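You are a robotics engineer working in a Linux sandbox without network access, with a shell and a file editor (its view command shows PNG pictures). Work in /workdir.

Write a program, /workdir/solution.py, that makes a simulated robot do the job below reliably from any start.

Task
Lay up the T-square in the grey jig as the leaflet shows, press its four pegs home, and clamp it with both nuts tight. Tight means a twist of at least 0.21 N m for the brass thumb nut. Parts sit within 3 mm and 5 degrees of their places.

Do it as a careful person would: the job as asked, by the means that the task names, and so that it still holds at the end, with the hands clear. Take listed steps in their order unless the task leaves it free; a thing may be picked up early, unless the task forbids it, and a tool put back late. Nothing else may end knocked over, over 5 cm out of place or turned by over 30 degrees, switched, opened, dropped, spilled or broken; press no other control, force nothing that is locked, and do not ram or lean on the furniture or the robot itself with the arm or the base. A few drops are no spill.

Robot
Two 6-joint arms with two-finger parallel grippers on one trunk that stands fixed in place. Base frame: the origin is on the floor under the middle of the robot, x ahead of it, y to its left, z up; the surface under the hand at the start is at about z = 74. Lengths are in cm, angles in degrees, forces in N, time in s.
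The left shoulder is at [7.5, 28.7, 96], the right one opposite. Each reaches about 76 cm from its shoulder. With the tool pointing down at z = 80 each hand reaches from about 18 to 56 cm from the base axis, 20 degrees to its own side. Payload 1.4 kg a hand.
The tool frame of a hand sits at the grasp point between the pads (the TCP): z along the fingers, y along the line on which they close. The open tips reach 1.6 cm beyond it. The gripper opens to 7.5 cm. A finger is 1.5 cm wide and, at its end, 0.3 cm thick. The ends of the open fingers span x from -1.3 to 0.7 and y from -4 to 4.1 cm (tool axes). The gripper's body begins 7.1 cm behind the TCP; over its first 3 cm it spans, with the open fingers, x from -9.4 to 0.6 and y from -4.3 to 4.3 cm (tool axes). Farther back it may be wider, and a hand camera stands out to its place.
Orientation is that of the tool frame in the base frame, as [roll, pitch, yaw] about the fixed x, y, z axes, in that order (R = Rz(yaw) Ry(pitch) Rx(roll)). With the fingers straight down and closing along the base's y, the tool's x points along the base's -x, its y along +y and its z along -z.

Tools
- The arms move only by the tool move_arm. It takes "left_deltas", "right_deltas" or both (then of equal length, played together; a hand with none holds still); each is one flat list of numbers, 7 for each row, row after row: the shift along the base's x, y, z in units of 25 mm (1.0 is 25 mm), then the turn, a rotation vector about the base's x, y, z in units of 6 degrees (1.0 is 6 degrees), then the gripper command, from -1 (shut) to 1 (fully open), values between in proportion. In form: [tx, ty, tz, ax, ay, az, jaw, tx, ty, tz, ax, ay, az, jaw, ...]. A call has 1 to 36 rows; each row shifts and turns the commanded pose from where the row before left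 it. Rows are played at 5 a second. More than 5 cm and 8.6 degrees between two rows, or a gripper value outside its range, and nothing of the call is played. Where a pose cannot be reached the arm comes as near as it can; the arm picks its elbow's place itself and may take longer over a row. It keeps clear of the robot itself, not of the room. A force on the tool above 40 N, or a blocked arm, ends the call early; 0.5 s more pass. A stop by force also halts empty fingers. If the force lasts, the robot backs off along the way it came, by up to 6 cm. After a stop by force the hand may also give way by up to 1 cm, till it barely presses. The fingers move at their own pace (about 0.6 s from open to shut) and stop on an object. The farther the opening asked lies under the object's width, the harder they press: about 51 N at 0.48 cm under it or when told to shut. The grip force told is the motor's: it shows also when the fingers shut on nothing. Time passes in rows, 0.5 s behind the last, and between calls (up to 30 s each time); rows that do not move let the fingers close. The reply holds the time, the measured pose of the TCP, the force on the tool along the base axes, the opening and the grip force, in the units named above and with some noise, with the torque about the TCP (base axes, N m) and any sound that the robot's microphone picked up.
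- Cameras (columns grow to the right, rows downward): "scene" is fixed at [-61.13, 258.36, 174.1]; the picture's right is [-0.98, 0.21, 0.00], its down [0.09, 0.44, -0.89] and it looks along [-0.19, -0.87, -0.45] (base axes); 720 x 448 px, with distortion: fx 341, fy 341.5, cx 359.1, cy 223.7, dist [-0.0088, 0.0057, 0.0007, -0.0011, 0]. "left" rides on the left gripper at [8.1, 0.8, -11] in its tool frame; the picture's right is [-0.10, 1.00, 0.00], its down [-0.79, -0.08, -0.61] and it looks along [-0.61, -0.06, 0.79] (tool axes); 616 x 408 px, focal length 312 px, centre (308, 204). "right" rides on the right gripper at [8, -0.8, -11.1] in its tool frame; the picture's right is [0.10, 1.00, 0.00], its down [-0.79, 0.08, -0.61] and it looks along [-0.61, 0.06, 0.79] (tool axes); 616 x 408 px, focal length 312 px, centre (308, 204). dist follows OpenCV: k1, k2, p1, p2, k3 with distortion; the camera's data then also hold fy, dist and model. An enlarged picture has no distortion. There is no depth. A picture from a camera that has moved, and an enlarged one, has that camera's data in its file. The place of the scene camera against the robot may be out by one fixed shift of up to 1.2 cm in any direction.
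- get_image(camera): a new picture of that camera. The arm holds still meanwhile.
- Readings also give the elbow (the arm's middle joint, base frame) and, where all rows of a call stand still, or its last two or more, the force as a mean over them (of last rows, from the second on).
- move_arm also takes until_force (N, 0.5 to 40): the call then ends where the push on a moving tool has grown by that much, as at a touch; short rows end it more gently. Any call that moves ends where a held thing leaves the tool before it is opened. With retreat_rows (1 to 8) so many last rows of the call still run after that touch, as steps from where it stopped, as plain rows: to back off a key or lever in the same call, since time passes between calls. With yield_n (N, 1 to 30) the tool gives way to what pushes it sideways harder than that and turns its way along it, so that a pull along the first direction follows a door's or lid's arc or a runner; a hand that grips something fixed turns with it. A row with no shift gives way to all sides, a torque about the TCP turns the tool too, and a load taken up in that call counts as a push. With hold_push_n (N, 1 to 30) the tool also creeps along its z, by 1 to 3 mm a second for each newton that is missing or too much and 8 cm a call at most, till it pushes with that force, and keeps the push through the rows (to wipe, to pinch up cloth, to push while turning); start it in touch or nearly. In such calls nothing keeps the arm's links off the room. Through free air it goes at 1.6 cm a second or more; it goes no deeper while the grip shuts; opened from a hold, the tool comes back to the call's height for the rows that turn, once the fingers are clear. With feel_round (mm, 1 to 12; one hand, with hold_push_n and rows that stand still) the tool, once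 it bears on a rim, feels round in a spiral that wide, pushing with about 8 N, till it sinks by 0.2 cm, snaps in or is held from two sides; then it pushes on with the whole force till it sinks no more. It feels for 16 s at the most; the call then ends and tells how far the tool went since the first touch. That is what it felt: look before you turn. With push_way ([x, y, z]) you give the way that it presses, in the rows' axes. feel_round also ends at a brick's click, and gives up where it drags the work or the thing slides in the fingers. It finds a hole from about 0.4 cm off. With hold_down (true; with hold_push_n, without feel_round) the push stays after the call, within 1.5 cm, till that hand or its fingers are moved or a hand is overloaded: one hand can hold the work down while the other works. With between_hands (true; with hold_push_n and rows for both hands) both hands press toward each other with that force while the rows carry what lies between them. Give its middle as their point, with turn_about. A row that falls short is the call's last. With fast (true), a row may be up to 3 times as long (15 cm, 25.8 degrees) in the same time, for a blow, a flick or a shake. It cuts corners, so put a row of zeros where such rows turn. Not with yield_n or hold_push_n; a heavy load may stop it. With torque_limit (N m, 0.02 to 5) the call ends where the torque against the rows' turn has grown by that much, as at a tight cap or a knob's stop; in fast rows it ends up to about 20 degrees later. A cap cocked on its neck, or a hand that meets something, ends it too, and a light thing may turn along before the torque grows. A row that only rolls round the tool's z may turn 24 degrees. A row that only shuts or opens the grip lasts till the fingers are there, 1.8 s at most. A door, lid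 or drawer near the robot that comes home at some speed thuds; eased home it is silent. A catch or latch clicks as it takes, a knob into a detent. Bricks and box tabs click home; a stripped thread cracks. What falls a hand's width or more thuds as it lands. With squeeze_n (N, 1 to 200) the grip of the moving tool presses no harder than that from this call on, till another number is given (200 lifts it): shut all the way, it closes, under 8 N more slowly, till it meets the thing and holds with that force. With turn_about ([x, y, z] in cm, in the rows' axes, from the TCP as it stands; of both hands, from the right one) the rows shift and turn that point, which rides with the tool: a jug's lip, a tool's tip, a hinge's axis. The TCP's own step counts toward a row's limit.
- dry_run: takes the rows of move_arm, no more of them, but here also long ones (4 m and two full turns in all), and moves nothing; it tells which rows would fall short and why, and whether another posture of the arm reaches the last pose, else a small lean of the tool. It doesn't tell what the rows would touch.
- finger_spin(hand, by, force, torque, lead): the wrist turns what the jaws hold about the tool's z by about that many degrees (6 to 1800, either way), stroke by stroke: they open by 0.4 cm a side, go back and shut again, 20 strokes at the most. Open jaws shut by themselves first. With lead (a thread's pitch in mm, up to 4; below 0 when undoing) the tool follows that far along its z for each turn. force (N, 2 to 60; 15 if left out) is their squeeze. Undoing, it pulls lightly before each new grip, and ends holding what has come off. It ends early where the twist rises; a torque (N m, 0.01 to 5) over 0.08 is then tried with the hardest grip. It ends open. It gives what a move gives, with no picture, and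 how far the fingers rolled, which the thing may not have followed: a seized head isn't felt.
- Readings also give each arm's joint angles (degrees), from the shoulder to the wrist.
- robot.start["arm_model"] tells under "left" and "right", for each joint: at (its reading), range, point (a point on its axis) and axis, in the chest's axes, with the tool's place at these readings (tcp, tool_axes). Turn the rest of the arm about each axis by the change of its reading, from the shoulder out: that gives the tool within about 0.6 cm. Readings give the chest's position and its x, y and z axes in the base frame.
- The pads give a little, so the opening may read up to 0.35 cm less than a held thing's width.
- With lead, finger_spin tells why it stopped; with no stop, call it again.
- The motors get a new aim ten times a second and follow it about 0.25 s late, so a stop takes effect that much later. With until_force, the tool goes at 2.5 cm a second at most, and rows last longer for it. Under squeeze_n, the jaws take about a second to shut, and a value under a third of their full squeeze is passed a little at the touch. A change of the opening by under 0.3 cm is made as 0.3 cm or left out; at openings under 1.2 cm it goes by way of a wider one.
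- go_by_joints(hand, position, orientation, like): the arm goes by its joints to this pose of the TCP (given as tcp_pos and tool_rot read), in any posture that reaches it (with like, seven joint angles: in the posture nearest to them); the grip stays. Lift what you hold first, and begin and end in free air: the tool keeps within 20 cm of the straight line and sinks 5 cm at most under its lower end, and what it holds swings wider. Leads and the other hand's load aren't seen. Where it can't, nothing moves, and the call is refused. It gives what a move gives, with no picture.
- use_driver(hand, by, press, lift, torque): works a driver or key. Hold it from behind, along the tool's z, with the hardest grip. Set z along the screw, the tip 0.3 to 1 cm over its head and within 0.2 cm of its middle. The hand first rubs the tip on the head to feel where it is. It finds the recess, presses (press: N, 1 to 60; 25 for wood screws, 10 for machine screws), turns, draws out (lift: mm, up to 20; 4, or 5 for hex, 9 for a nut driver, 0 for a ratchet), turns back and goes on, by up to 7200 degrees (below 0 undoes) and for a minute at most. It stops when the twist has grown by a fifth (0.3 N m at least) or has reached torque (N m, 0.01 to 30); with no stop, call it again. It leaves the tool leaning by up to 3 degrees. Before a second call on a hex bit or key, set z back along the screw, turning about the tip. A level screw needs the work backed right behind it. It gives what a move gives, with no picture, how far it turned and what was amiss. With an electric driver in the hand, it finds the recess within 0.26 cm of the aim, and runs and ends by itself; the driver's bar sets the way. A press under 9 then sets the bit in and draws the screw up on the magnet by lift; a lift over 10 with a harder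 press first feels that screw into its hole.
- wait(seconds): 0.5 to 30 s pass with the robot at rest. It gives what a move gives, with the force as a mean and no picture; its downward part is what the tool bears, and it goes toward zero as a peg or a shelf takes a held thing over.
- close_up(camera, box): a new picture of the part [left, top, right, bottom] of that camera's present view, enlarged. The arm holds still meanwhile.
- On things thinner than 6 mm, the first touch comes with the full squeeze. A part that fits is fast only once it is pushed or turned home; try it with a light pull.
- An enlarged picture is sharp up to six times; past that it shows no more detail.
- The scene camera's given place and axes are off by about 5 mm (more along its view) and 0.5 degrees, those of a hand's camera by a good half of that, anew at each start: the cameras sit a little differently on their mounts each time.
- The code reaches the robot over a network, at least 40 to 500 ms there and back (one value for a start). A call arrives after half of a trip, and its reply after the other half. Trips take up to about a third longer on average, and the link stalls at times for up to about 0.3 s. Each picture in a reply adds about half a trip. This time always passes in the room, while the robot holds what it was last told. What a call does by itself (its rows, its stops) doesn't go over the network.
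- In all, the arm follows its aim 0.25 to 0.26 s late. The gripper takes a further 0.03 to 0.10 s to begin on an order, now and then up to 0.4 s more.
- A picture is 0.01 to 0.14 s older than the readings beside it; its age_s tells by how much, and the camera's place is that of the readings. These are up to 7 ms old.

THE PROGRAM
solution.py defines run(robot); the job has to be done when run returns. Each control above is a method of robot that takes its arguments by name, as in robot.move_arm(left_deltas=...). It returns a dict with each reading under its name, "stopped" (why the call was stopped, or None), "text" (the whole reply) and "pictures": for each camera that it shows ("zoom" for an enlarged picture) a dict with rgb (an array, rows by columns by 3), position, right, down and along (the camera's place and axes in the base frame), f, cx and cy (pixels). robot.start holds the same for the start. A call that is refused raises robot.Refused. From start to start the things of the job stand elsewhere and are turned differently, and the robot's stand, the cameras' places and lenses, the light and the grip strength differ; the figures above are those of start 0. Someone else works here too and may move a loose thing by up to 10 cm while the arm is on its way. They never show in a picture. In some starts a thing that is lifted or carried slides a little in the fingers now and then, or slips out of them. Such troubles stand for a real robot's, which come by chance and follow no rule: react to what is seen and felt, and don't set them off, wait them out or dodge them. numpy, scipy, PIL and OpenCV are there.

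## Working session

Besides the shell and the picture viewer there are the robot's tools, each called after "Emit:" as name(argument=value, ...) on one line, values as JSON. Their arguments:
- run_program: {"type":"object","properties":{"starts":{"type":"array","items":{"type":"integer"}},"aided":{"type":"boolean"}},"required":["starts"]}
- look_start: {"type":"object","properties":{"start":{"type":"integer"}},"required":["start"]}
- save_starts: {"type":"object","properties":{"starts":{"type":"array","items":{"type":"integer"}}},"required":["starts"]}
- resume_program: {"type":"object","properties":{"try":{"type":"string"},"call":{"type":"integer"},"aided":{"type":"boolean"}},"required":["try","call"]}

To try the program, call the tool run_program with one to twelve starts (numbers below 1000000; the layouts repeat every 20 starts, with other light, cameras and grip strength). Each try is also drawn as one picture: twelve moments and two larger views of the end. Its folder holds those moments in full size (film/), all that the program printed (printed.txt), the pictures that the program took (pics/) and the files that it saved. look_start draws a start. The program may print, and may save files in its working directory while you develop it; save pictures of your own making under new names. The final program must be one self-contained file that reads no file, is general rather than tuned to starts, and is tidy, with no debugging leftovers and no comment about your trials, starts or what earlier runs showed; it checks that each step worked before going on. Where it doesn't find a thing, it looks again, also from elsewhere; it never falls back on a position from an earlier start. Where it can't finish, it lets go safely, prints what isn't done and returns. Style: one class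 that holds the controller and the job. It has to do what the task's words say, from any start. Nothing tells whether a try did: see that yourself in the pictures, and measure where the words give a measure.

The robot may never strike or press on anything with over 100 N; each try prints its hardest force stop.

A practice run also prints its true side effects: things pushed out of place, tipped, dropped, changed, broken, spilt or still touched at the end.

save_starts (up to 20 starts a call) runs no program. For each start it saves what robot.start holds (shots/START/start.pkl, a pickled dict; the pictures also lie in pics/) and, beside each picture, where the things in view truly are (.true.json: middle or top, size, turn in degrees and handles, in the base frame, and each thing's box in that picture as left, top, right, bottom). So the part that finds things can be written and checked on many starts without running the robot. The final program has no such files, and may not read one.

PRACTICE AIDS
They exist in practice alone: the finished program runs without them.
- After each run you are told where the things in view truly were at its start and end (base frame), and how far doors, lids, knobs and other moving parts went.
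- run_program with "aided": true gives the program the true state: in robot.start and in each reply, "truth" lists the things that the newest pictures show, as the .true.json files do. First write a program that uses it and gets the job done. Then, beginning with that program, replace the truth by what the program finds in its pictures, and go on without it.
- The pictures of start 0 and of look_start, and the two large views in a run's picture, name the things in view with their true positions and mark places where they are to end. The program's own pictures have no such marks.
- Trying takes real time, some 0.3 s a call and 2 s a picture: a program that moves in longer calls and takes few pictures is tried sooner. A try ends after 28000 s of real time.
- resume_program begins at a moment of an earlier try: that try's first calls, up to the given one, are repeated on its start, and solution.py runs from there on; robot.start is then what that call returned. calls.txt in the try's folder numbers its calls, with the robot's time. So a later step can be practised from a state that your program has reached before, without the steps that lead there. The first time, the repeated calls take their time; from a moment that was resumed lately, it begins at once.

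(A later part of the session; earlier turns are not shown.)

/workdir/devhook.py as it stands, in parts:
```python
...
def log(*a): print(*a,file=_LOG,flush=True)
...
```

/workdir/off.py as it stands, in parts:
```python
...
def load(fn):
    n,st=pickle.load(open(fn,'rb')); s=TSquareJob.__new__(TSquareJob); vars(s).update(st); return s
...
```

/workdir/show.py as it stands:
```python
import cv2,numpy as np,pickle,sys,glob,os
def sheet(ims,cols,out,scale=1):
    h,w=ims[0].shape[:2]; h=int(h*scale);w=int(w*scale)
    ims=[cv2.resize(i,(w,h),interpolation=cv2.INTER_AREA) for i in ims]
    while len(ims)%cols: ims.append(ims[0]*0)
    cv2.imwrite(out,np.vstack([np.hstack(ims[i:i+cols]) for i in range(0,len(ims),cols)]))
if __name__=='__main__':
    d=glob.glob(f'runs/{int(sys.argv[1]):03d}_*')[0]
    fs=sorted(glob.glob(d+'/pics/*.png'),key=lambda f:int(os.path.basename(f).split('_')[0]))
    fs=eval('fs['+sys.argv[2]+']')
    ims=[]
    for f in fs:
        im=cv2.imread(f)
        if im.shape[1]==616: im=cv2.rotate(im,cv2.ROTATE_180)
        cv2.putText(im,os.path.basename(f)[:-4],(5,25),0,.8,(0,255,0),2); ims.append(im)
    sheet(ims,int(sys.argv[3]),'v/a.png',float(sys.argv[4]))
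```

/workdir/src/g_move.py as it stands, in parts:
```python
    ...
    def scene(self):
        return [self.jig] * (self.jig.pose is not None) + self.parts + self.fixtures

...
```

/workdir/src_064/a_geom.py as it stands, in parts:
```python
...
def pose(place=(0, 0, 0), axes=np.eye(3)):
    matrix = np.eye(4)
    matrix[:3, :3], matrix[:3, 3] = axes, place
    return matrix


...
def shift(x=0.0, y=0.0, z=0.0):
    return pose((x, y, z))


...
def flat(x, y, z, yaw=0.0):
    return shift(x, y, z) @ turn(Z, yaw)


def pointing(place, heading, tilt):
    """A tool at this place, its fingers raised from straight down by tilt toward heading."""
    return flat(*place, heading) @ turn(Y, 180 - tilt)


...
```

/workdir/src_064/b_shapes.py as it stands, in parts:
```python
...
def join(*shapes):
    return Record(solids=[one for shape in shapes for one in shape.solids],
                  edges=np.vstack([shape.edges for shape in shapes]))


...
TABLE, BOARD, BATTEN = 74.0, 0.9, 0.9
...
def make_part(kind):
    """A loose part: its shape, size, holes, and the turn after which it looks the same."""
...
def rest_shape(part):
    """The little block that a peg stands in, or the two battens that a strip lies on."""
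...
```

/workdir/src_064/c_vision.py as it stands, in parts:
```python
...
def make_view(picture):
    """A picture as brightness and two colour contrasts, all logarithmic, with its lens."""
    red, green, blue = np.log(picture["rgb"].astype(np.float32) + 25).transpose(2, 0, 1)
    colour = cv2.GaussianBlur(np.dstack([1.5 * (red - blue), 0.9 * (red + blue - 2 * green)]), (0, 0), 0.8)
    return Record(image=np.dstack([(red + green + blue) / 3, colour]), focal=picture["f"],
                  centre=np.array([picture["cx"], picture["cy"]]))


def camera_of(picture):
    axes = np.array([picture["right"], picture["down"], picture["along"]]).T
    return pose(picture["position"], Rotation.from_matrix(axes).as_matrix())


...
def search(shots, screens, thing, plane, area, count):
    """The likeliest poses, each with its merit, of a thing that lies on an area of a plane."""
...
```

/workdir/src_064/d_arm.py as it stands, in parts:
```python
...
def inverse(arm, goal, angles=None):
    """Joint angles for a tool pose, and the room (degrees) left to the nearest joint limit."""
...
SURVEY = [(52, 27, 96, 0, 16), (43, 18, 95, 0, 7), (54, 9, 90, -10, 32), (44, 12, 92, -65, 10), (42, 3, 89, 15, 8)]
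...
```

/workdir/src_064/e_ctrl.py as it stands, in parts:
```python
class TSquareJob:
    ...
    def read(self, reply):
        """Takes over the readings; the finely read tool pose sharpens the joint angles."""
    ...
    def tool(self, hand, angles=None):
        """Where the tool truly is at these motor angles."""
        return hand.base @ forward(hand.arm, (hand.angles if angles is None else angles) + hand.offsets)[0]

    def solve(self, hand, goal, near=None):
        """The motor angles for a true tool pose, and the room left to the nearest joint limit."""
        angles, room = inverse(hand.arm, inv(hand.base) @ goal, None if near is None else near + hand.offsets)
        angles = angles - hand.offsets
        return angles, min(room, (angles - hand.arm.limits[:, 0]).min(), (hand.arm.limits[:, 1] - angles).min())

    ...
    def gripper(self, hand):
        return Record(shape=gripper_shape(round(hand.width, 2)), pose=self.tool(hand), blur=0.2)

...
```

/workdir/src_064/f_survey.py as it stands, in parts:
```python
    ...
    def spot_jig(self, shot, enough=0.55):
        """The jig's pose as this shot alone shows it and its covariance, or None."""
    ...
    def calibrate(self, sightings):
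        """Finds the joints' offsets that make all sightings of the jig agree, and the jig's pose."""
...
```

View /workdir/v/a.png

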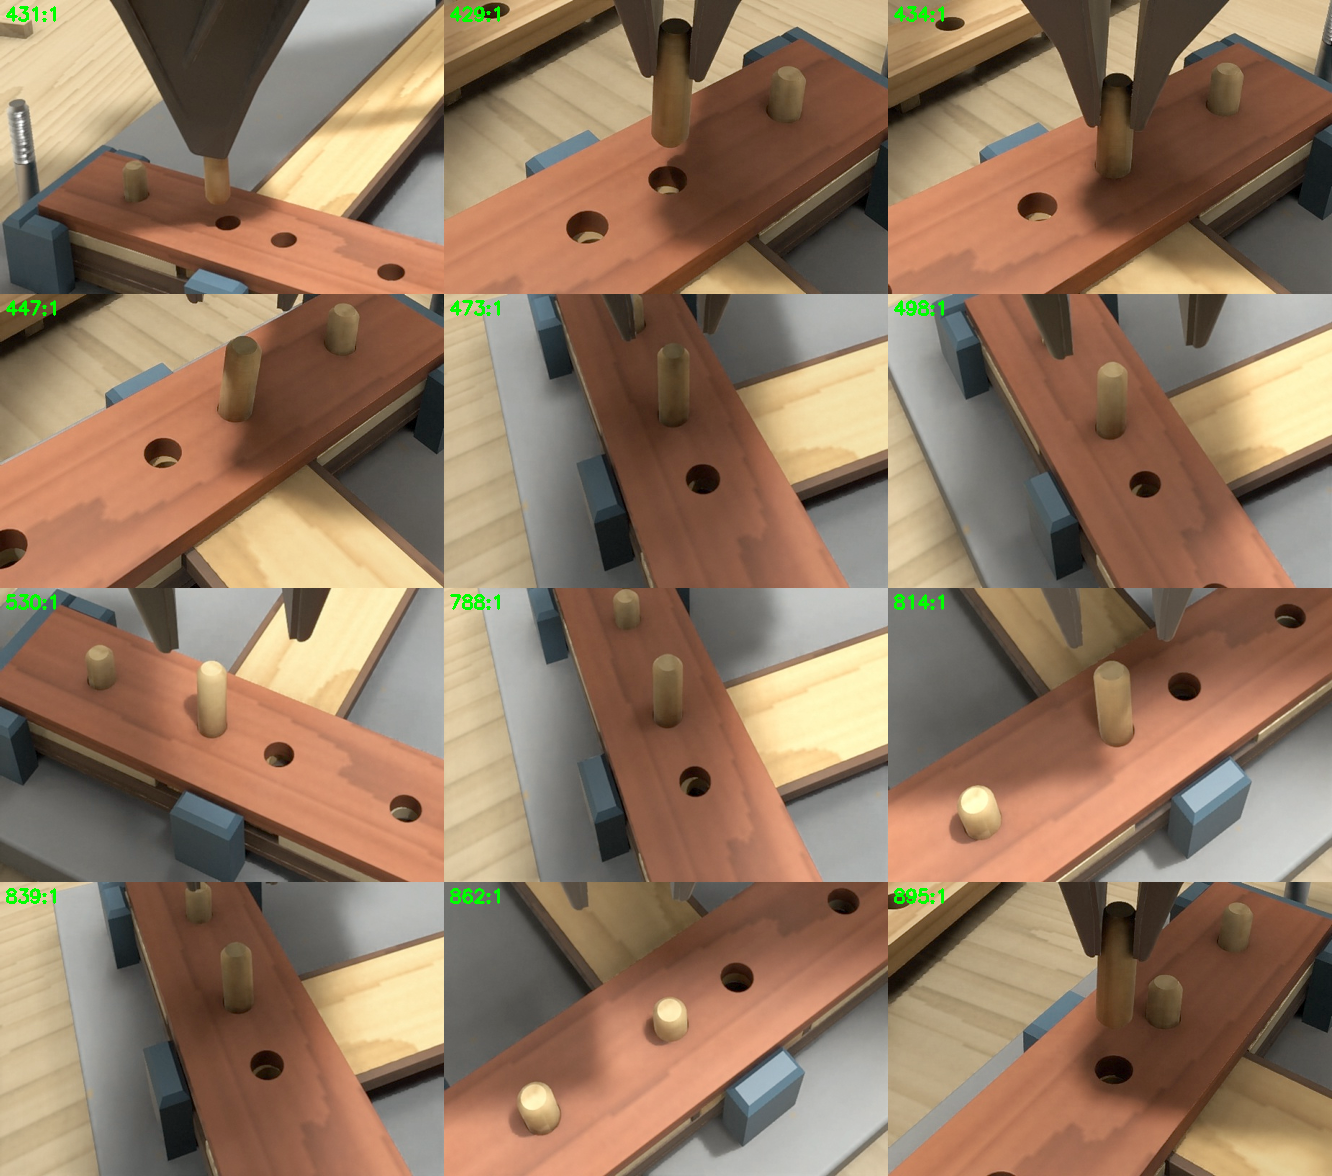

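```bash
cd /workdir; for d in runs/06[2-5]_*; do python - $d <<'P'
import sys,re
d=sys.argv[1]; L=open(d+'/log.txt').read().split('\n')
out=[];st=''
ins=[l for l in L if l.startswith('  IN stem')]
ys=[re.findall(r'\[([^\]]*)\]',l)[-1].split() for l in ins]
ys=[f'({y[0]},{y[1]})' for y in ys[2::2]]
dr=[int(l.split()[2].split('-')[1])-int(l.split()[2].split('-')[0]) for l in L if l.startswith('  drive calls')]
print(d[9:],' '.join(ys),dr[:8])
P
done
```

```text
start200 (-0.16,11.43) (0.08,11.44) [6, 6, 7, 6]
start201 (-0.2,11.44) (0.09,11.45) [7, 6, 6, 8]
start202 (-0.1,11.43) (-0.55,11.35) (0.08,11.35) [7, 6, 10, 7, 7]
start203 (-0.2,11.44) (0.08,11.44) [10, 6, 6, 6, 6]
start204 (-0.32,11.42) (0.08,11.41) [8, 7, 6, 6]
start205 (-0.17,11.44) (0.08,11.43) [10, 6, 7, 7, 7]
start206 (-0.03,11.45) (-0.61,11.31) (0.08,11.33) [6, 6, 7, 6]
start207 (-0.19,11.44) (0.07,11.45) [7, 6, 7, 6]
start208 (-0.13,11.44) (-0.61,11.28) (0.08,11.28) [7, 10, 5, 7, 6]
start209 (-0.19,11.44) (0.07,11.42) [6, 7, 6, 6]
start210 (-0.04,11.45) (-0.61,11.33) (0.08,11.36) [10, 7, 6, 7, 6]
start211 (-0.18,11.44) (0.07,11.43) [7, 7, 10, 5, 8]
start212 (-0.31,11.42) (0.08,11.43) [6, 6, 6, 7]
start213 (-0.26,11.43) (0.07,11.42) [7, 7, 7, 7]
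start214 (-0.02,11.45) (-0.61,11.35) (0.08,11.34) [7, 6, 7, 6]
start215 (-0.41,11.43) (0.08,11.43) [8, 7, 7, 6]
start216 (-0.32,11.42) (0.08,11.43) [7, 6, 7, 7]
start217 (-0.36,11.43) (0.07,11.42) [10, 6, 7, 7]
start218 (-0.24,11.44) (0.08,11.43) [6, 6, 7, 6]
start219 (-0.32,11.44) (0.08,11.45) [10, 5, 7, 10, 7, 7]
start220 (-0.33,11.43) (0.08,11.48) [10, 5, 7, 10, 7, 7]
start221 (-0.11,11.44) (-0.61,11.32) (0.08,11.31) [6, 5, 7, 8]
start222 (-0.36,11.43) (0.08,11.41) [6, 7, 6, 6]
start223 (-0.22,11.43) (0.08,11.42) [7, 7, 7, 7]
start224 (-0.03,11.44) (-0.58,11.29) (0.08,11.29) [10, 6, 6, 6, 7]
start225 (-0.1,11.43) (-0.52,11.27) (0.07,11.27) [10, 7, 7, 6, 7]
start226 (-0.07,11.45) (-0.52,11.41) (0.08,11.41) [6, 7, 6, 7]
start227 (-0.06,11.45) (-0.61,11.36) (0.08,11.39) [8, 6, 6, 7]
start228 (-0.23,11.43) (0.08,11.37) [6, 7, 7, 6]
start229 (0.13,11.43) (-0.5,11.4) (0.08,11.41) [6, 7, 6, 7]
start230 (-0.21,11.45) (0.08,11.46) []
start231 (-0.19,11.44) (0.08,11.43) [7, 7, 6, 7]
start232 (-0.17,11.43) (0.08,11.44) [7, 6, 7, 6]
start233  []
start234 (-0.15,11.43) (0.09,11.44) [7, 7, 7, 6]
start235 (-0.25,11.43) (0.08,11.42) [7, 7, 7, 7]
start236 (0.05,11.43) (-0.47,11.26) (0.07,11.23) [10, 10, 10, 10, 10, 10, 10, 10]
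start237 (-0.21,11.43) (0.08,11.41) [6, 6, 7, 6]
start238 (-0.16,11.47) (0.07,11.46) [10, 6, 10, 5, 10, 7, 6]
start239 (-0.3,11.43) (0.07,11.41) [7, 6, 6, 7]
start240 (-0.22,11.43) (0.08,11.42) [7, 7, 7, 7]
start241 (-0.17,11.44) (0.08,11.44) [7, 8, 6, 6]
start242 (-0.01,11.45) (-0.61,11.36) (-0.61,11.36) (0.08,11.36) [7, 6, 7, 7]
start243 (-0.12,11.43) (-0.61,11.34) (0.08,11.39) [7, 6, 6]
```

```bash
cd /workdir; cat off.py | head -40; sed -n 1,30p runs/065_start235/calls.txt | tr '\n' ';'; ls runs/065_start235/pics | head -40 | tr '\n' ' '; grep -n "^def search(" -A62 src/c_vision.py
```

```text
import pickle,glob,sys,time
exec(compile(''.join(open(f).read() for f in sorted(glob.glob('/workdir/src/[a-h]_*.py'))),'all','exec'))
from show import sheet
np.set_printoptions(precision=2,suppress=True,linewidth=170)
DEG=np.array([1,1,1,57.3,57.3,57.3])
def load(fn):
    n,st=pickle.load(open(fn,'rb')); s=TSquareJob.__new__(TSquareJob); vars(s).update(st); return s
def part_of(s,k,i=0): return [p for p in s.parts if p.kind==k][i]
1 0.2 s close_up;2 0.5 s close_up;3 0.8 s close_up;4 1.1 s close_up;5 3.9 s move_arm;6 4.1 s get_image;7 7.0 s move_arm;8 7.2 s get_image;9 10.3 s move_arm;10 10.5 s get_image;11 14.7 s move_arm;12 14.9 s get_image;13 19.7 s move_arm;14 19.8 s get_image;15 24.2 s move_arm;16 27.5 s move_arm;17 27.7 s get_image;18 30.6 s move_arm;19 30.8 s get_image;20 34.0 s move_arm;21 34.1 s get_image;22 38.1 s move_arm;23 38.3 s get_image;24 43.0 s move_arm;25 43.1 s get_image;26 46.7 s move_arm;27 53.4 s go_by_joints;28 54.3 s go_by_joints;29 56.8 s move_arm;30 57.0 s get_image;000_left.json 000_left.png 000_right.json 000_right.png 000_scene.json 000_scene.png 001_zoom.json 001_zoom.png 002_zoom.json 002_zoom.png 003_zoom.json 003_zoom.png 004_zoom.json 004_zoom.png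 006_left.json 006_left.png 009_left.json 009_left.png 011_left.json 011_left.png 014_left.json 014_left.png 016_left.json 016_left.png 021_right.json 021_right.png 023_right.json 023_right.png 026_right.json 026_right.png 028_right.json 028_right.png 031_right.json 031_right.png 037_left.json 037_left.png 040_left.json 040_left.png 042_left.json 042_left.png 248:def search(shots, screens, thing, plane, area, count):
249-    """The likeliest poses, each with its merit, of a thing that lies on an area of a plane."""
250-    cell, top = 0.15, thing.size[2]
251-    xs, ys = (np.arange(low, high, cell) for low, high in area)
252-    edges, spots = from_above(shots, screens, plane @ shift(z=top), xs, ys)
253-    size = [fft.next_fast_len(n) for n in edges.shape]
254-    edges, spots = fft.fft2(edges.astype(np.complex64), size), fft.fft2(spots.astype(np.complex64), size)
255-    rows = thing.shape.edges[np.abs(thing.shape.edges[:, 2] - top) < 0.01]
256-    rows = rows[(rows[:, 8] < 0.5) | (rows[:, 11] < 0.5)]
257-    across = np.abs(rows[:, 4]) > 0.7
258-    share = np.where(across, 0.35 / across.sum(), 0.65 / (~across).sum())
259-    best, best_yaw = np.full(size, -1.0), np.zeros(size)
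260-    for yaw in np.arange(0, thing.period, np.degrees(0.5 / thing.size[0])):
261-        spin, stamps = np.exp(1j * np.radians(yaw)), np.zeros((2, *size), np.complex64)
262-        marks = [(rows[:, :2], share * (spin * (rows[:, 3:5] @ (1, 1j))) ** 2),
263-                 (np.reshape(thing.holes, (-1, 2)), 0.5 / max(len(thing.holes), 1))]
264-        for stamp, (places, values) in zip(stamps, marks):
265-            places = spin * (places @ (1, 1j)) / cell
266-            row, column = np.rint([places.imag, places.real]).astype(int)
267-            np.add.at(stamp, (row % size[0], column % size[1]), values)
268-        stamps = fft.fft2(stamps).conj()
269-        score = fft.ifft2(edges * stamps[0] + spots * stamps[1]).real
270-        best_yaw[score > best], best = yaw, np.maximum(score, best)
271-    best, found = best[:len(ys), :len(xs)], []
272-    for _ in range(count):
273-        i, j = np.unravel_index(best.argmax(), best.shape)
274-        found.append((best[i, j], plane @ flat(xs[j], ys[i], 0, best_yaw[i, j])))
275-        best[np.hypot(*np.meshgrid(xs - xs[j], ys - ys[i])) < 0.8 * thing.size[1]] = -1
276-    return found
277-
278-
279-def search_pegs(shots, screens, level, area, count):
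280-    """The likeliest places of upright pegs: a warm stripe over the shaded face of a socket."""
281-    places = grid(*(np.arange(low, high, 0.2) for low, high in area), [level])
282-    total, weights = 0, 4e-4
283-    for shot in shots:
284-        view, back = shot.views[0], shot.camera[:3, 3] - places
285-        toward = unit(back * (1, 1, 0))
286-        free = ~cover(shot, view, [shot.gripper] + screens)
287-        image = np.dstack([cv2.GaussianBlur(view.image[..., :2], (0, 0), 0.8), free])
288-
289-        def at(nearer, aside, up):
290-            spots = places + nearer * toward + aside * np.cross(Z, toward) + up * Z
291-            return sample(image, pixels(view, apply(inv(shot.camera), spots))).T
292-
293-        face, peg = (at(1, -0.4, 0.5) + at(1, 0.4, 0.5)) / 2, (at(0, 0, 2.1) + at(0, 0, 2.6)) / 2
294-        around = [at(2.1, 0, 0), at(0.8, -2.1, 0.5), at(0.8, 2.1, 0.5), (at(0.3, -0.7, 1) + at(0.3, 0.7, 1)) / 2]
295-        beside = [at(0, -0.9, 2.4), at(0, 0.9, 2.4), at(0, 0, 4.4)]
296-        in_front = apply(inv(shot.camera), places)[:, 2] > 2
297-        weight = np.min([face, peg, *around, *beside], axis=0)[2] * in_front / (back ** 2).sum(1)
298-        total = total + weight * (np.tanh((np.min(around, axis=0) - face)[0] / 0.25)
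299-                                  + np.tanh((peg - np.max(beside, axis=0))[1] / 0.15))
300-        weights = weights + weight
301-    score, found = total / weights, []
302-    for _ in range(count):
303-        found.append((score.max(), pose(places[score.argmax()])))
304-        score[norm(places - places[score.argmax()], axis=1) < 2] = -2
305-    return found
306-
307-
308-def rod_merit(shot, image, middles, axis):
309-    """How much rods with these middles look like a peg: a short warm stripe between two edges.
310-
```

```bash
cd /workdir; grep -n "^def from_above" -A28 src/c_vision.py; python - <<'P'
import cv2,numpy as np
from show import sheet
ims=[]
for n in ('021','023','026','028','031'):
    im=cv2.rotate(cv2.imread(f'runs/065_start235/pics/{n}_right.png'),cv2.ROTATE_180); cv2.putText(im,n,(5,20),0,.6,(0,255,0),2); ims.append(im)
sheet(ims,2,'v/a.png',1)
P
grep -h "search" runs/06[2-5]_*/log.txt | python -c "
import sys,re,collections
d=collections.defaultdict(list)
for l in sys.stdin:
    m=re.findall(r'\(([-0-9.]+), \[([-0-9.]+), ([-0-9.]+), ([-0-9.]+)',l)
    k=l.split('[')[0].split()[1]
    if m[0][3] in('75.8','74.9'): d[k].append(float(m[-1][0]))
for k,v in d.items(): print(k,len(v),sorted(v)[:12],sorted(v)[len(v)//2])
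"
```

```text
231:def from_above(shots, screens, plane, xs, ys):
232-    """The edges (as complex numbers) and the dark spots on a plane, merged from all shots."""
233-    points = apply(plane, grid(xs, ys, [0])).reshape(len(xs), len(ys), 3).transpose(1, 0, 2)
234-    edges, spots, weights = 0, 0, 1e-3
235-    for shot in shots:
236-        view, ahead = shot.views[0], apply(inv(shot.camera), points)
237-        where = pixels(view, ahead)
238-        taken = sample(cover(shot, view, [shot.gripper] + screens).astype(np.float32), where) > 0
239-        free = in_frame(view, where) & (ahead[..., 2] > 2) & ~taken
240-        image = sample(cv2.GaussianBlur(view.image, (0, 0), 0.7), where)
241-        dip = cv2.GaussianBlur(image[..., 0], (0, 0), 4.5) - cv2.GaussianBlur(image[..., 0], (0, 0), 1.5)
242-        weight = free * (shot.camera[2, 3] - plane[2, 3]) / (ahead ** 2).sum(2)
243-        edges = edges + weight * (edge_field(Record(image=image), ~free, 1.2) @ (1, 1j))
244-        spots, weights = spots + weight * np.tanh(dip / 0.3), weights + weight
245-    return edges / weights, cv2.dilate(spots / weights, np.ones((3, 3)))
246-
247-
248-def search(shots, screens, thing, plane, area, count):
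249-    """The likeliest poses, each with its merit, of a thing that lies on an area of a plane."""
250-    cell, top = 0.15, thing.size[2]
251-    xs, ys = (np.arange(low, high, cell) for low, high in area)
252-    edges, spots = from_above(shots, screens, plane @ shift(z=top), xs, ys)
253-    size = [fft.next_fast_len(n) for n in edges.shape]
254-    edges, spots = fft.fft2(edges.astype(np.complex64), size), fft.fft2(spots.astype(np.complex64), size)
255-    rows = thing.shape.edges[np.abs(thing.shape.edges[:, 2] - top) < 0.01]
256-    rows = rows[(rows[:, 8] < 0.5) | (rows[:, 11] < 0.5)]
257-    across = np.abs(rows[:, 4]) > 0.7
258-    share = np.where(across, 0.35 / across.sum(), 0.65 / (~across).sum())
259-    best, best_yaw = np.full(size, -1.0), np.zeros(size)
bar 46 [0.73, 0.74, 0.75, 0.78, 0.78, 0.79, 0.79, 0.79, 0.8, 0.8, 0.81, 0.81] 0.84
dark 46 [0.8, 0.81, 0.82, 0.82, 0.83, 0.84, 0.85, 0.86, 0.86, 0.87, 0.87, 0.88] 0.92
stem 57 [0.58, 0.6, 0.61, 0.62, 0.62, 0.62, 0.62, 0.63, 0.63, 0.63, 0.64, 0.64] 0.72
filler 46 [0.58, 0.58, 0.66, 0.67, 0.68, 0.69, 0.7, 0.71, 0.71, 0.72, 0.74, 0.74] 0.8
nut 44 [0.87, 0.94, 0.96, 0.96, 0.97, 0.97, 0.97, 0.98, 0.98, 0.98, 0.98, 0.99] 1.01
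pegs 44 [1.21, 1.22, 1.23, 1.24, 1.25, 1.25, 1.27, 1.27, 1.27, 1.28, 1.29, 1.29] 1.32
```

View /workdir/v/a.png

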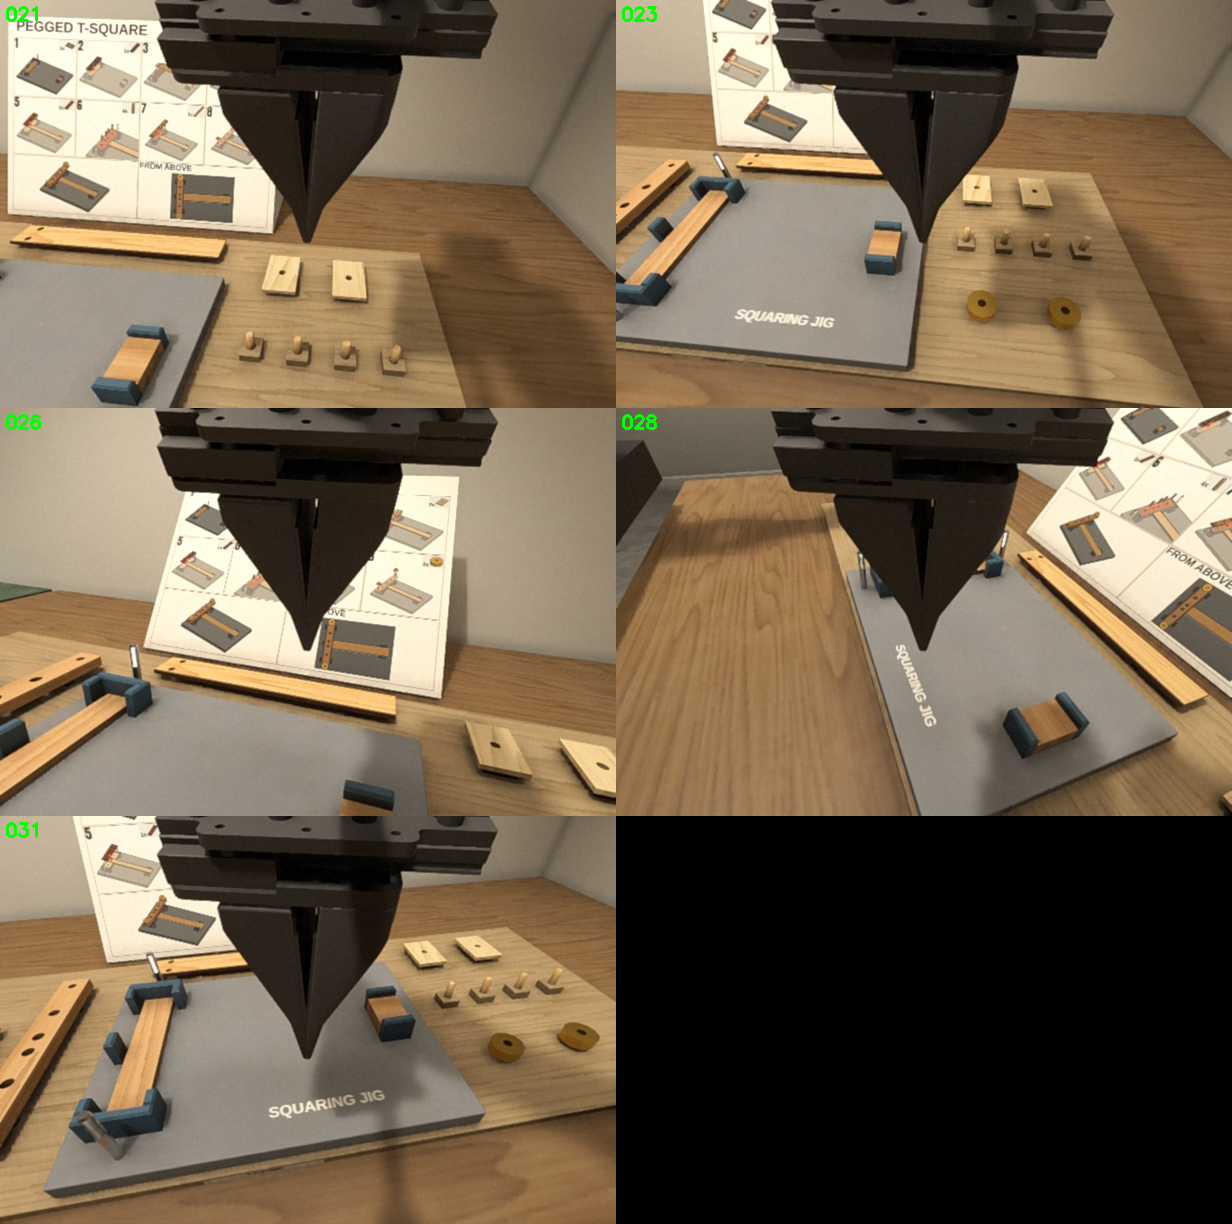

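```bash
cd /workdir; cat runs/065_start235/pics/021_right.json; echo; grep -ln "search_pegs\|find_things" t*.py; sed -n 1,40p $(grep -ln "search_pegs\|find_things" t*.py | tail -1); grep -n "def camera_of" -A4 src/c_vision.py
```

```text
{"position": [41.49, -33.62, 104.41], "right": [-0.0907, 0.9955, -0.0275], "down": [0.5922, 0.0761, 0.8021], "along": [0.8006, 0.0564, -0.5965], "f": 312.4, "cx": 308.0, "cy": 204.0, "age_s": 0.048}
t8.py
from t7 import *
for n in map(int,sys.argv[1:]):
    shots,hands,jig=load(n)
    toW=flat(54.3,-6.5,74.9)@inv(jig.pose)
    t=time.time()
    f=search_pegs(shots,[jig],74.9,((36,82),(-52,44)),7)
    print(n,f'{time.time()-t:.1f}s',' | '.join(f'{s:.2f} {(toW@P)[0,3]:.1f},{(toW@P)[1,3]:.1f}' for s,P in f))
14:def camera_of(picture):
15-    axes = np.array([picture["right"], picture["down"], picture["along"]]).T
16-    return pose(picture["position"], Rotation.from_matrix(axes).as_matrix())
17-
18-
```

```bash
cd /workdir; cat > t50.py <<'P'
from off import *
import json,os
def shots_of(d,first=0):
    s=load(d+'/ck_00.pkl'); shots=[]; sight=[]
    nom={h.side:inv(h.reading)@camera_of(json.load(open(f'{d}/pics/000_{h.side}.json'))) for h in s.hands}
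    fs=sorted(f for f in glob.glob(d+'/pics/*.json') if ('left' in f or 'right' in f) and '000_' not in f and 'true' not in f)
    fs=sorted(fs,key=lambda f:int(os.path.basename(f).split('_')[0]))[first:first+10]
    for f in fs:
        p=json.load(open(f)); p['rgb']=cv2.imread(f[:-4]+'png')[:,:,::-1].copy(); h=s.hands['right' in f]
        h.angles=inverse(h.arm,camera_of(p)@inv(nom[h.side]))[0]; h.width=0.0
        shot=Record(camera=s.tool(h)@h.mount,views=[make_view(p)],hand=h,angles=h.angles.copy(),gripper=s.gripper(h)); shots.append(shot)
        fd=s.spot_jig(shot)
        if fd: sight.append((shot,*fd))
    s.calibrate(sight)
    for shot in shots:
        shot.gripper.pose=s.tool(shot.hand,shot.angles); shot.camera=shot.gripper.pose@shot.hand.mount
    return s,shots,len(sight)
if __name__=='__main__':
  for d in sys.argv[1:]:
    s,shots,n=shots_of(d); area=((36,82),(-54,46)); toW=flat(54.3,-6.5,74.9)@inv(s.jig.pose); out=[]
    for kinds in (["bar"],["dark cheek","red cheek"],["stem"],["nut"]*2,["filler"]*2):
        parts=[make_part(k) for k in kinds]
        found=search(shots,s.scene(),parts[0],shift(z=s.floor+BATTEN*(kinds[0]!='nut')),area,len(parts)+1)
        if kinds[0] in('nut','filler'): out.append(kinds[0][0]+' '+' '.join(f'{m:.2f}({(toW@w)[0,3]:.1f},{(toW@w)[1,3]:.1f})' for m,w in found))
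        for p,(m,w) in zip(parts,found):
            p.pose=w
            if p.kind!='nut': s.fixtures.append(Record(kind='r',shape=rest_shape(p),pose=w))
        s.parts+=parts
    print(d[9:],n,' | '.join(out),flush=True)
P
ls -d runs/06[2-5]_* | xargs -P2 -n11 env OMP_NUM_THREADS=1 OPENBLAS_NUM_THREADS=1 timeout 560 python t50.py | sort
```

```text
start200 8 n 1.03(49.3,-29.1) 0.99(49.3,-37.0) 0.48(67.6,-28.9) | f 0.87(67.4,-37.1) 0.87(67.4,-29.0) 0.54(43.8,-23.2)
start201 8 n 1.05(49.3,-29.1) 1.02(49.3,-37.1) 0.49(57.5,-32.1) | f 0.88(67.5,-29.0) 0.83(67.4,-37.1) 0.49(43.9,-23.2)
start202 9 n 1.05(49.4,-37.0) 1.00(49.5,-29.2) 0.49(67.2,-28.7) | f 0.87(67.5,-29.0) 0.82(67.4,-37.1) 0.49(64.2,-28.5)
start203 8 n 1.07(49.4,-29.1) 1.02(49.3,-37.0) 0.44(57.5,-32.1) | f 0.82(67.4,-29.0) 0.77(67.5,-37.1) 0.53(43.8,-23.0)
start204 8 n 1.08(49.4,-29.1) 1.05(49.3,-37.0) 0.49(67.3,-36.7) | f 0.90(67.4,-37.1) 0.85(67.5,-29.0) 0.46(43.9,-23.1)
start205 8 n 1.04(49.4,-29.1) 1.02(49.4,-37.1) 0.44(67.5,-29.2) | f 0.84(67.5,-29.1) 0.82(67.5,-37.2) 0.52(43.9,-23.1)
start206 9 n 1.02(49.4,-29.1) 0.99(49.5,-37.1) 0.45(67.6,-28.8) | f 0.82(67.5,-37.0) 0.78(67.4,-28.9) 0.46(64.3,-37.1)
start207 8 n 1.05(49.3,-29.2) 1.01(49.3,-37.1) 0.43(43.2,-23.0) | f 0.75(67.4,-29.1) 0.67(67.5,-37.2) 0.54(43.9,-23.1)
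start208 8 n 1.07(49.5,-29.1) 1.02(49.3,-37.0) 0.48(67.2,-28.7) | f 0.88(67.5,-29.0) 0.86(67.5,-37.1) 0.49(43.9,-23.1)
start209 8 n 1.04(49.4,-29.1) 1.02(49.3,-37.0) 0.43(57.6,-32.2) | f 0.81(67.5,-29.1) 0.79(67.6,-37.0) 0.48(43.8,-23.2)
start210 9 n 1.07(49.3,-29.0) 1.00(49.3,-37.1) 0.46(67.3,-36.7) | f 0.86(67.5,-37.0) 0.83(67.4,-29.1) 0.49(64.2,-37.1)
start211 8 n 1.07(49.3,-29.1) 1.02(49.3,-37.1) 0.44(57.6,-32.3) | f 0.82(67.5,-29.1) 0.73(67.5,-37.1) 0.51(43.9,-23.1)
start212 8 n 1.01(49.3,-29.1) 0.97(49.3,-37.1) 0.49(67.1,-28.8) | f 0.86(67.4,-29.1) 0.83(67.3,-37.0) 0.54(43.7,-23.0)
start213 8 n 1.01(49.3,-29.1) 0.96(49.4,-37.1) 0.44(57.6,-32.3) | f 0.79(67.4,-29.0) 0.73(67.6,-37.1) 0.53(43.8,-23.2)
start214 8 n 1.06(49.2,-29.0) 1.03(49.4,-37.1) 0.45(57.5,-32.1) | f 0.81(67.5,-29.0) 0.75(67.5,-37.1) 0.47(43.4,-22.9)
start215 8 n 1.02(49.3,-29.0) 0.98(49.4,-37.0) 0.44(43.3,-23.2) | f 0.75(67.5,-29.0) 0.69(67.5,-37.1) 0.55(43.9,-23.2)
start216 8 n 1.08(49.2,-29.0) 1.03(49.2,-37.0) 0.44(57.5,-32.2) | f 0.78(67.5,-29.1) 0.75(67.4,-37.1) 0.50(43.8,-23.2)
start217 8 n 1.04(49.3,-29.0) 0.99(49.4,-37.1) 0.46(57.5,-32.2) | f 0.88(67.4,-29.0) 0.83(67.4,-37.0) 0.45(43.7,-23.3)
start218 8 n 1.02(49.2,-29.1) 0.99(49.3,-37.1) 0.47(67.2,-28.8) | f 0.86(67.4,-29.1) 0.70(67.4,-37.0) 0.47(43.7,-23.2)
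start219 8 n 1.04(49.2,-29.0) 0.99(49.3,-36.9) 0.41(67.5,-29.3) | f 0.80(67.4,-29.1) 0.63(67.4,-37.1) 0.49(43.9,-23.2)
start220 8 n 1.03(49.3,-29.1) 0.99(49.3,-37.0) 0.41(43.4,-23.3) | f 0.76(67.4,-29.0) 0.69(67.4,-37.1) 0.51(43.8,-23.3)
start221 8 n 1.07(49.3,-29.0) 1.03(49.4,-37.1) 0.50(67.2,-36.7) | f 0.88(67.5,-29.0) 0.85(67.4,-37.0) 0.49(43.9,-23.2)
start222 9 n 1.01(49.3,-37.1) 0.94(49.4,-29.3) 0.46(57.4,-36.6) | f 0.84(67.4,-29.0) 0.64(67.5,-37.3) 0.49(43.8,-23.1)
start223 8 n 1.07(49.3,-29.0) 1.02(49.4,-37.1) 0.47(67.6,-28.7) | f 0.86(67.4,-29.1) 0.84(67.5,-37.1) 0.50(43.8,-23.2)
start224 8 n 1.07(49.3,-29.0) 1.02(49.3,-37.1) 0.47(67.6,-36.8) | f 0.88(67.5,-37.1) 0.86(67.6,-29.0) 0.51(43.9,-23.1)
start225 8 n 1.05(49.3,-29.1) 1.01(49.3,-37.0) 0.45(67.5,-29.2) | f 0.87(67.5,-29.1) 0.83(67.5,-37.2) 0.53(43.8,-23.0)
start226 9 n 1.01(49.4,-37.1) 0.93(49.2,-29.0) 0.45(57.6,-32.1) | f 0.81(67.5,-29.0) 0.80(67.5,-37.1) 0.43(64.1,-36.4)
start227 8 n 1.05(49.3,-29.1) 1.03(49.3,-37.0) 0.47(67.1,-36.9) | f 0.85(67.5,-37.1) 0.78(67.5,-29.1) 0.52(43.8,-23.1)
start228 8 n 1.06(49.4,-29.1) 1.02(49.4,-37.2) 0.47(67.6,-29.1) | f 0.83(67.4,-37.1) 0.83(67.4,-29.0) 0.51(43.9,-23.0)
start229 8 n 1.08(49.3,-29.1) 1.04(49.3,-37.1) 0.46(57.6,-32.2) | f 0.84(67.5,-37.1) 0.82(67.6,-29.0) 0.49(43.9,-23.1)
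start230 8 n 1.04(49.3,-29.0) 1.04(49.2,-36.9) 0.43(67.5,-29.2) | f 0.85(67.5,-29.0) 0.79(67.4,-37.0) 0.44(64.0,-28.4)
start231 8 n 1.04(49.3,-29.1) 1.01(49.3,-37.1) 0.42(57.4,-32.3) | f 0.80(67.4,-29.1) 0.75(67.4,-37.1) 0.55(43.9,-23.0)
start232 8 n 1.02(49.4,-29.1) 1.00(49.4,-37.2) 0.47(67.5,-28.9) | f 0.84(67.4,-29.2) 0.80(67.4,-37.1) 0.52(43.8,-23.1)
start233 9 n 1.00(49.2,-29.2) 0.97(49.3,-37.1) 0.44(67.5,-29.4) | f 0.82(67.4,-29.1) 0.76(67.5,-37.2) 0.53(43.8,-23.2)
start234 8 n 1.06(49.3,-29.1) 1.02(49.5,-37.1) 0.48(67.3,-36.8) | f 0.88(67.5,-37.1) 0.85(67.5,-29.0) 0.47(43.8,-23.2)
start235 8 n 1.04(49.3,-29.1) 0.99(49.2,-37.0) 0.43(57.5,-32.1) | f 0.78(67.4,-29.0) 0.53(67.5,-37.1) 0.52(43.8,-23.1)
start236 8 n 1.06(49.3,-29.1) 1.02(49.3,-37.0) 0.44(57.5,-32.2) | f 0.83(67.5,-37.1) 0.76(67.4,-29.1) 0.52(43.9,-23.0)
start237 8 n 1.04(49.3,-29.1) 0.99(49.3,-37.0) 0.50(67.3,-36.7) | f 0.88(67.4,-37.1) 0.88(67.5,-29.0) 0.54(43.8,-23.2)
start238 8 n 1.02(49.3,-29.0) 0.98(49.2,-37.0) 0.40(57.4,-32.1) | f 0.75(67.4,-29.1) 0.64(67.3,-37.1) 0.52(43.8,-23.0)
start239 8 n 1.05(49.3,-29.1) 1.00(49.4,-37.0) 0.43(43.1,-23.0) | f 0.83(67.5,-29.1) 0.80(67.4,-37.2) 0.55(43.7,-23.1)
start240 8 n 1.07(49.3,-29.1) 1.03(49.3,-37.0) 0.47(67.1,-28.7) | f 0.87(67.4,-29.0) 0.82(67.5,-37.1) 0.56(43.9,-23.0)
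start241 8 n 1.07(49.3,-29.1) 1.03(49.4,-37.0) 0.46(57.5,-32.0) | f 0.82(67.5,-29.1) 0.79(67.5,-37.1) 0.52(43.9,-23.1)
start242 9 n 1.03(49.3,-29.2) 1.00(49.3,-37.1) 0.42(57.5,-36.4) | f 0.78(67.4,-29.1) 0.72(67.4,-37.0) 0.52(43.8,-23.1)
start243 8 n 1.08(49.3,-29.0) 1.03(49.2,-37.0) 0.48(67.1,-28.7) | f 0.89(67.4,-29.0) 0.89(67.4,-37.1) 0.51(43.6,-22.9)
```

```bash
cd /workdir; cat > t51.py <<'P'
import off,t50,inspect
from t50 import *
src=open('src/c_vision.py').read(); i=src.index('def from_above'); j=src.index('def search(')
old="weight = free * (shot.camera[2, 3] - plane[2, 3]) / (ahead ** 2).sum(2)"
for d in sys.argv[1:]:
    s,shots,n=shots_of(d); area=((36,82),(-54,46)); row=[]
    for power in (1,2,3):
        exec(src[i:j].replace(old,old.replace('free * (','free * (25 * (')+f') ** {power}').replace('0, 0, 1e-3','0, 0, 0.025'),vars(off))
        s.parts,s.fixtures=[],[]
        for kinds in (["bar"],["dark cheek","red cheek"],["stem"],["nut"]*2,["filler"]*2):
            parts=[make_part(k) for k in kinds]
            found=off.search(shots,s.scene(),parts[0],shift(z=s.floor+BATTEN*(kinds[0]!='nut')),area,len(parts)+1)
            row+=[found[-2][0],found[-1][0]]
            for p,(m,w) in zip(parts,found):
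                p.pose=w
                if p.kind!='nut': s.fixtures.append(Record(kind='r',shape=rest_shape(p),pose=w))
            s.parts+=parts
    print(d[-3:],*np.round(row,2),flush=True)
P
for n in 235 219 222 238 207 215 220 233 240 202 226 213 231 206 232 242; do ls -d runs/06[2-5]_start$n; done | xargs -P2 -n8 env OMP_NUM_THREADS=1 OPENBLAS_NUM_THREADS=1 timeout 560 python t51.py > o1.txt; python -c "
import numpy as np
np.set_printoptions(linewidth=200)
a=np.loadtxt('o1.txt'); b=a[:,1:].reshape(len(a),3,5,2)
for k in range(3): print(k+1,'min true',b[:,k,:,0].min(0),'max false',b[:,k,:,1].max(0),'min margin',(b[:,k,:,0]-b[:,k,:,1]).min(0))
print(b[:,:,4].reshape(len(a),-1))"
```

```text
1 min true [0.73 0.78 0.56 0.93 0.53] max false [0.5  0.59 0.57 0.49 0.56] min margin [0.31 0.25 0.06 0.48 0.01]
2 min true [0.74 0.77 0.58 0.93 0.59] max false [0.5  0.58 0.57 0.49 0.57] min margin [0.33 0.22 0.06 0.46 0.06]
3 min true [0.73 0.74 0.56 0.91 0.6 ] max false [0.5  0.55 0.57 0.5  0.56] min margin [0.32 0.21 0.04 0.42 0.07]
[[0.53 0.52 0.59 0.53 0.6  0.53]
 [0.82 0.56 0.83 0.57 0.79 0.56]
 [0.63 0.49 0.64 0.5  0.63 0.5 ]
 [0.82 0.49 0.85 0.49 0.83 0.49]
 [0.64 0.49 0.71 0.49 0.71 0.49]
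 [0.8  0.43 0.8  0.44 0.76 0.44]
 [0.64 0.52 0.69 0.52 0.69 0.52]
 [0.73 0.53 0.76 0.53 0.74 0.53]
 [0.67 0.54 0.68 0.54 0.66 0.54]
 [0.75 0.55 0.81 0.55 0.79 0.55]
 [0.69 0.55 0.7  0.54 0.67 0.53]
 [0.78 0.46 0.79 0.48 0.76 0.47]
 [0.69 0.51 0.72 0.51 0.7  0.51]
 [0.8  0.52 0.83 0.53 0.8  0.53]
 [0.76 0.53 0.77 0.53 0.74 0.53]
 [0.72 0.52 0.78 0.52 0.78 0.52]]
```

```bash
cd /workdir; cat > t52.py <<'P'
from off import *
for d,ck in (('runs/065_start235','00'),('runs/065_start235','01'),('runs/065_start242','01'),('runs/065_start232','01')):
    s=load(f'{d}/ck_{ck}.pkl')
    for e in [(0,0,0),(-1,2.5,1),(1,-2.5,-1),(-2,5,2),(-1,-2.5,1),(-2,-5,2),(-1,0,2)]:
        out=[]
        for h in s.hands:
            out.append(np.round([s.solve(h,shift(*e)@pointing((x,y*h.aside-6,z),hd*h.aside,t))[1] for x,y,z,hd,t in SURVEY]))
        print(d[-3:],ck,e,*out)
P
python t52.py
```

```text
235 00 (0, 0, 0) [17. 14. 41. 18.  8.] [19. 19. 55. 25. 27.]
235 00 (-1, 2.5, 1) [17. 15. 47. 20. 14.] [18. 18. 53. 23. 23.]
235 00 (1, -2.5, -1) [15. 12. 29. 15. -7.] [18. 21. 57. 26. 29.]
235 00 (-2, 5, 2) [17. 15. 49. 20. 18.] [17. 15. 50. 21. 20.]
235 00 (-1, -2.5, 1) [14. 11. 35. 14. -5.] [18. 18. 56. 24. 28.]
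235 00 (-2, -5, 2) [ 12.   7.  28.  10. -16.] [16. 17. 55. 23. 28.]
235 00 (-1, 0, 2) [13. 10. 41. 15.  6.] [15. 16. 52. 21. 24.]
235 01 (0, 0, 0) [17. 14. 41. 19.  9.] [16. 17. 53. 22. 24.]
235 01 (-1, 2.5, 1) [18. 15. 48. 20. 15.] [15. 15. 50. 20. 21.]
235 01 (1, -2.5, -1) [16. 13. 30. 16. -6.] [15. 18. 54. 23. 27.]
235 01 (-2, 5, 2) [18. 15. 49. 21. 18.] [15. 13. 48. 18. 17.]
235 01 (-1, -2.5, 1) [15. 11. 35. 15. -3.] [15. 16. 53. 21. 25.]
235 01 (-2, -5, 2) [ 13.   8.  28.  11. -15.] [13. 14. 53. 20. 25.]
235 01 (-1, 0, 2) [14. 11. 41. 16.  7.] [13. 13. 50. 19. 21.]
242 01 (0, 0, 0) [14. 12. 42. 16.  7.] [19. 19. 56. 25. 27.]
242 01 (-1, 2.5, 1) [15. 12. 45. 17. 12.] [19. 18. 53. 23. 24.]
242 01 (1, -2.5, -1) [13. 10. 31. 13. -6.] [19. 21. 57. 26. 30.]
242 01 (-2, 5, 2) [15. 12. 47. 18. 15.] [18. 16. 51. 21. 20.]
242 01 (-1, -2.5, 1) [12.  9. 37. 12. -4.] [18. 19. 56. 24. 28.]
242 01 (-2, -5, 2) [ 10.   5.  29.   8. -14.] [16. 17. 56. 23. 28.]
242 01 (-1, 0, 2) [11.  8. 40. 13.  4.] [16. 16. 53. 21. 24.]
232 01 (0, 0, 0) [14. 12. 41. 16.  6.] [17. 17. 53. 22. 24.]
232 01 (-1, 2.5, 1) [15. 12. 45. 17. 12.] [16. 15. 51. 21. 21.]
232 01 (1, -2.5, -1) [13. 10. 30. 13. -7.] [16. 19. 55. 24. 27.]
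232 01 (-2, 5, 2) [15. 12. 47. 18. 15.] [15. 13. 48. 19. 18.]
232 01 (-1, -2.5, 1) [12.  9. 36. 12. -7.] [16. 16. 53. 22. 25.]
232 01 (-2, -5, 2) [ 10.   5.  28.   8. -16.] [14. 15. 53. 20. 26.]
232 01 (-1, 0, 2) [11.  8. 40. 13.  3.] [13. 14. 50. 19. 21.]
```

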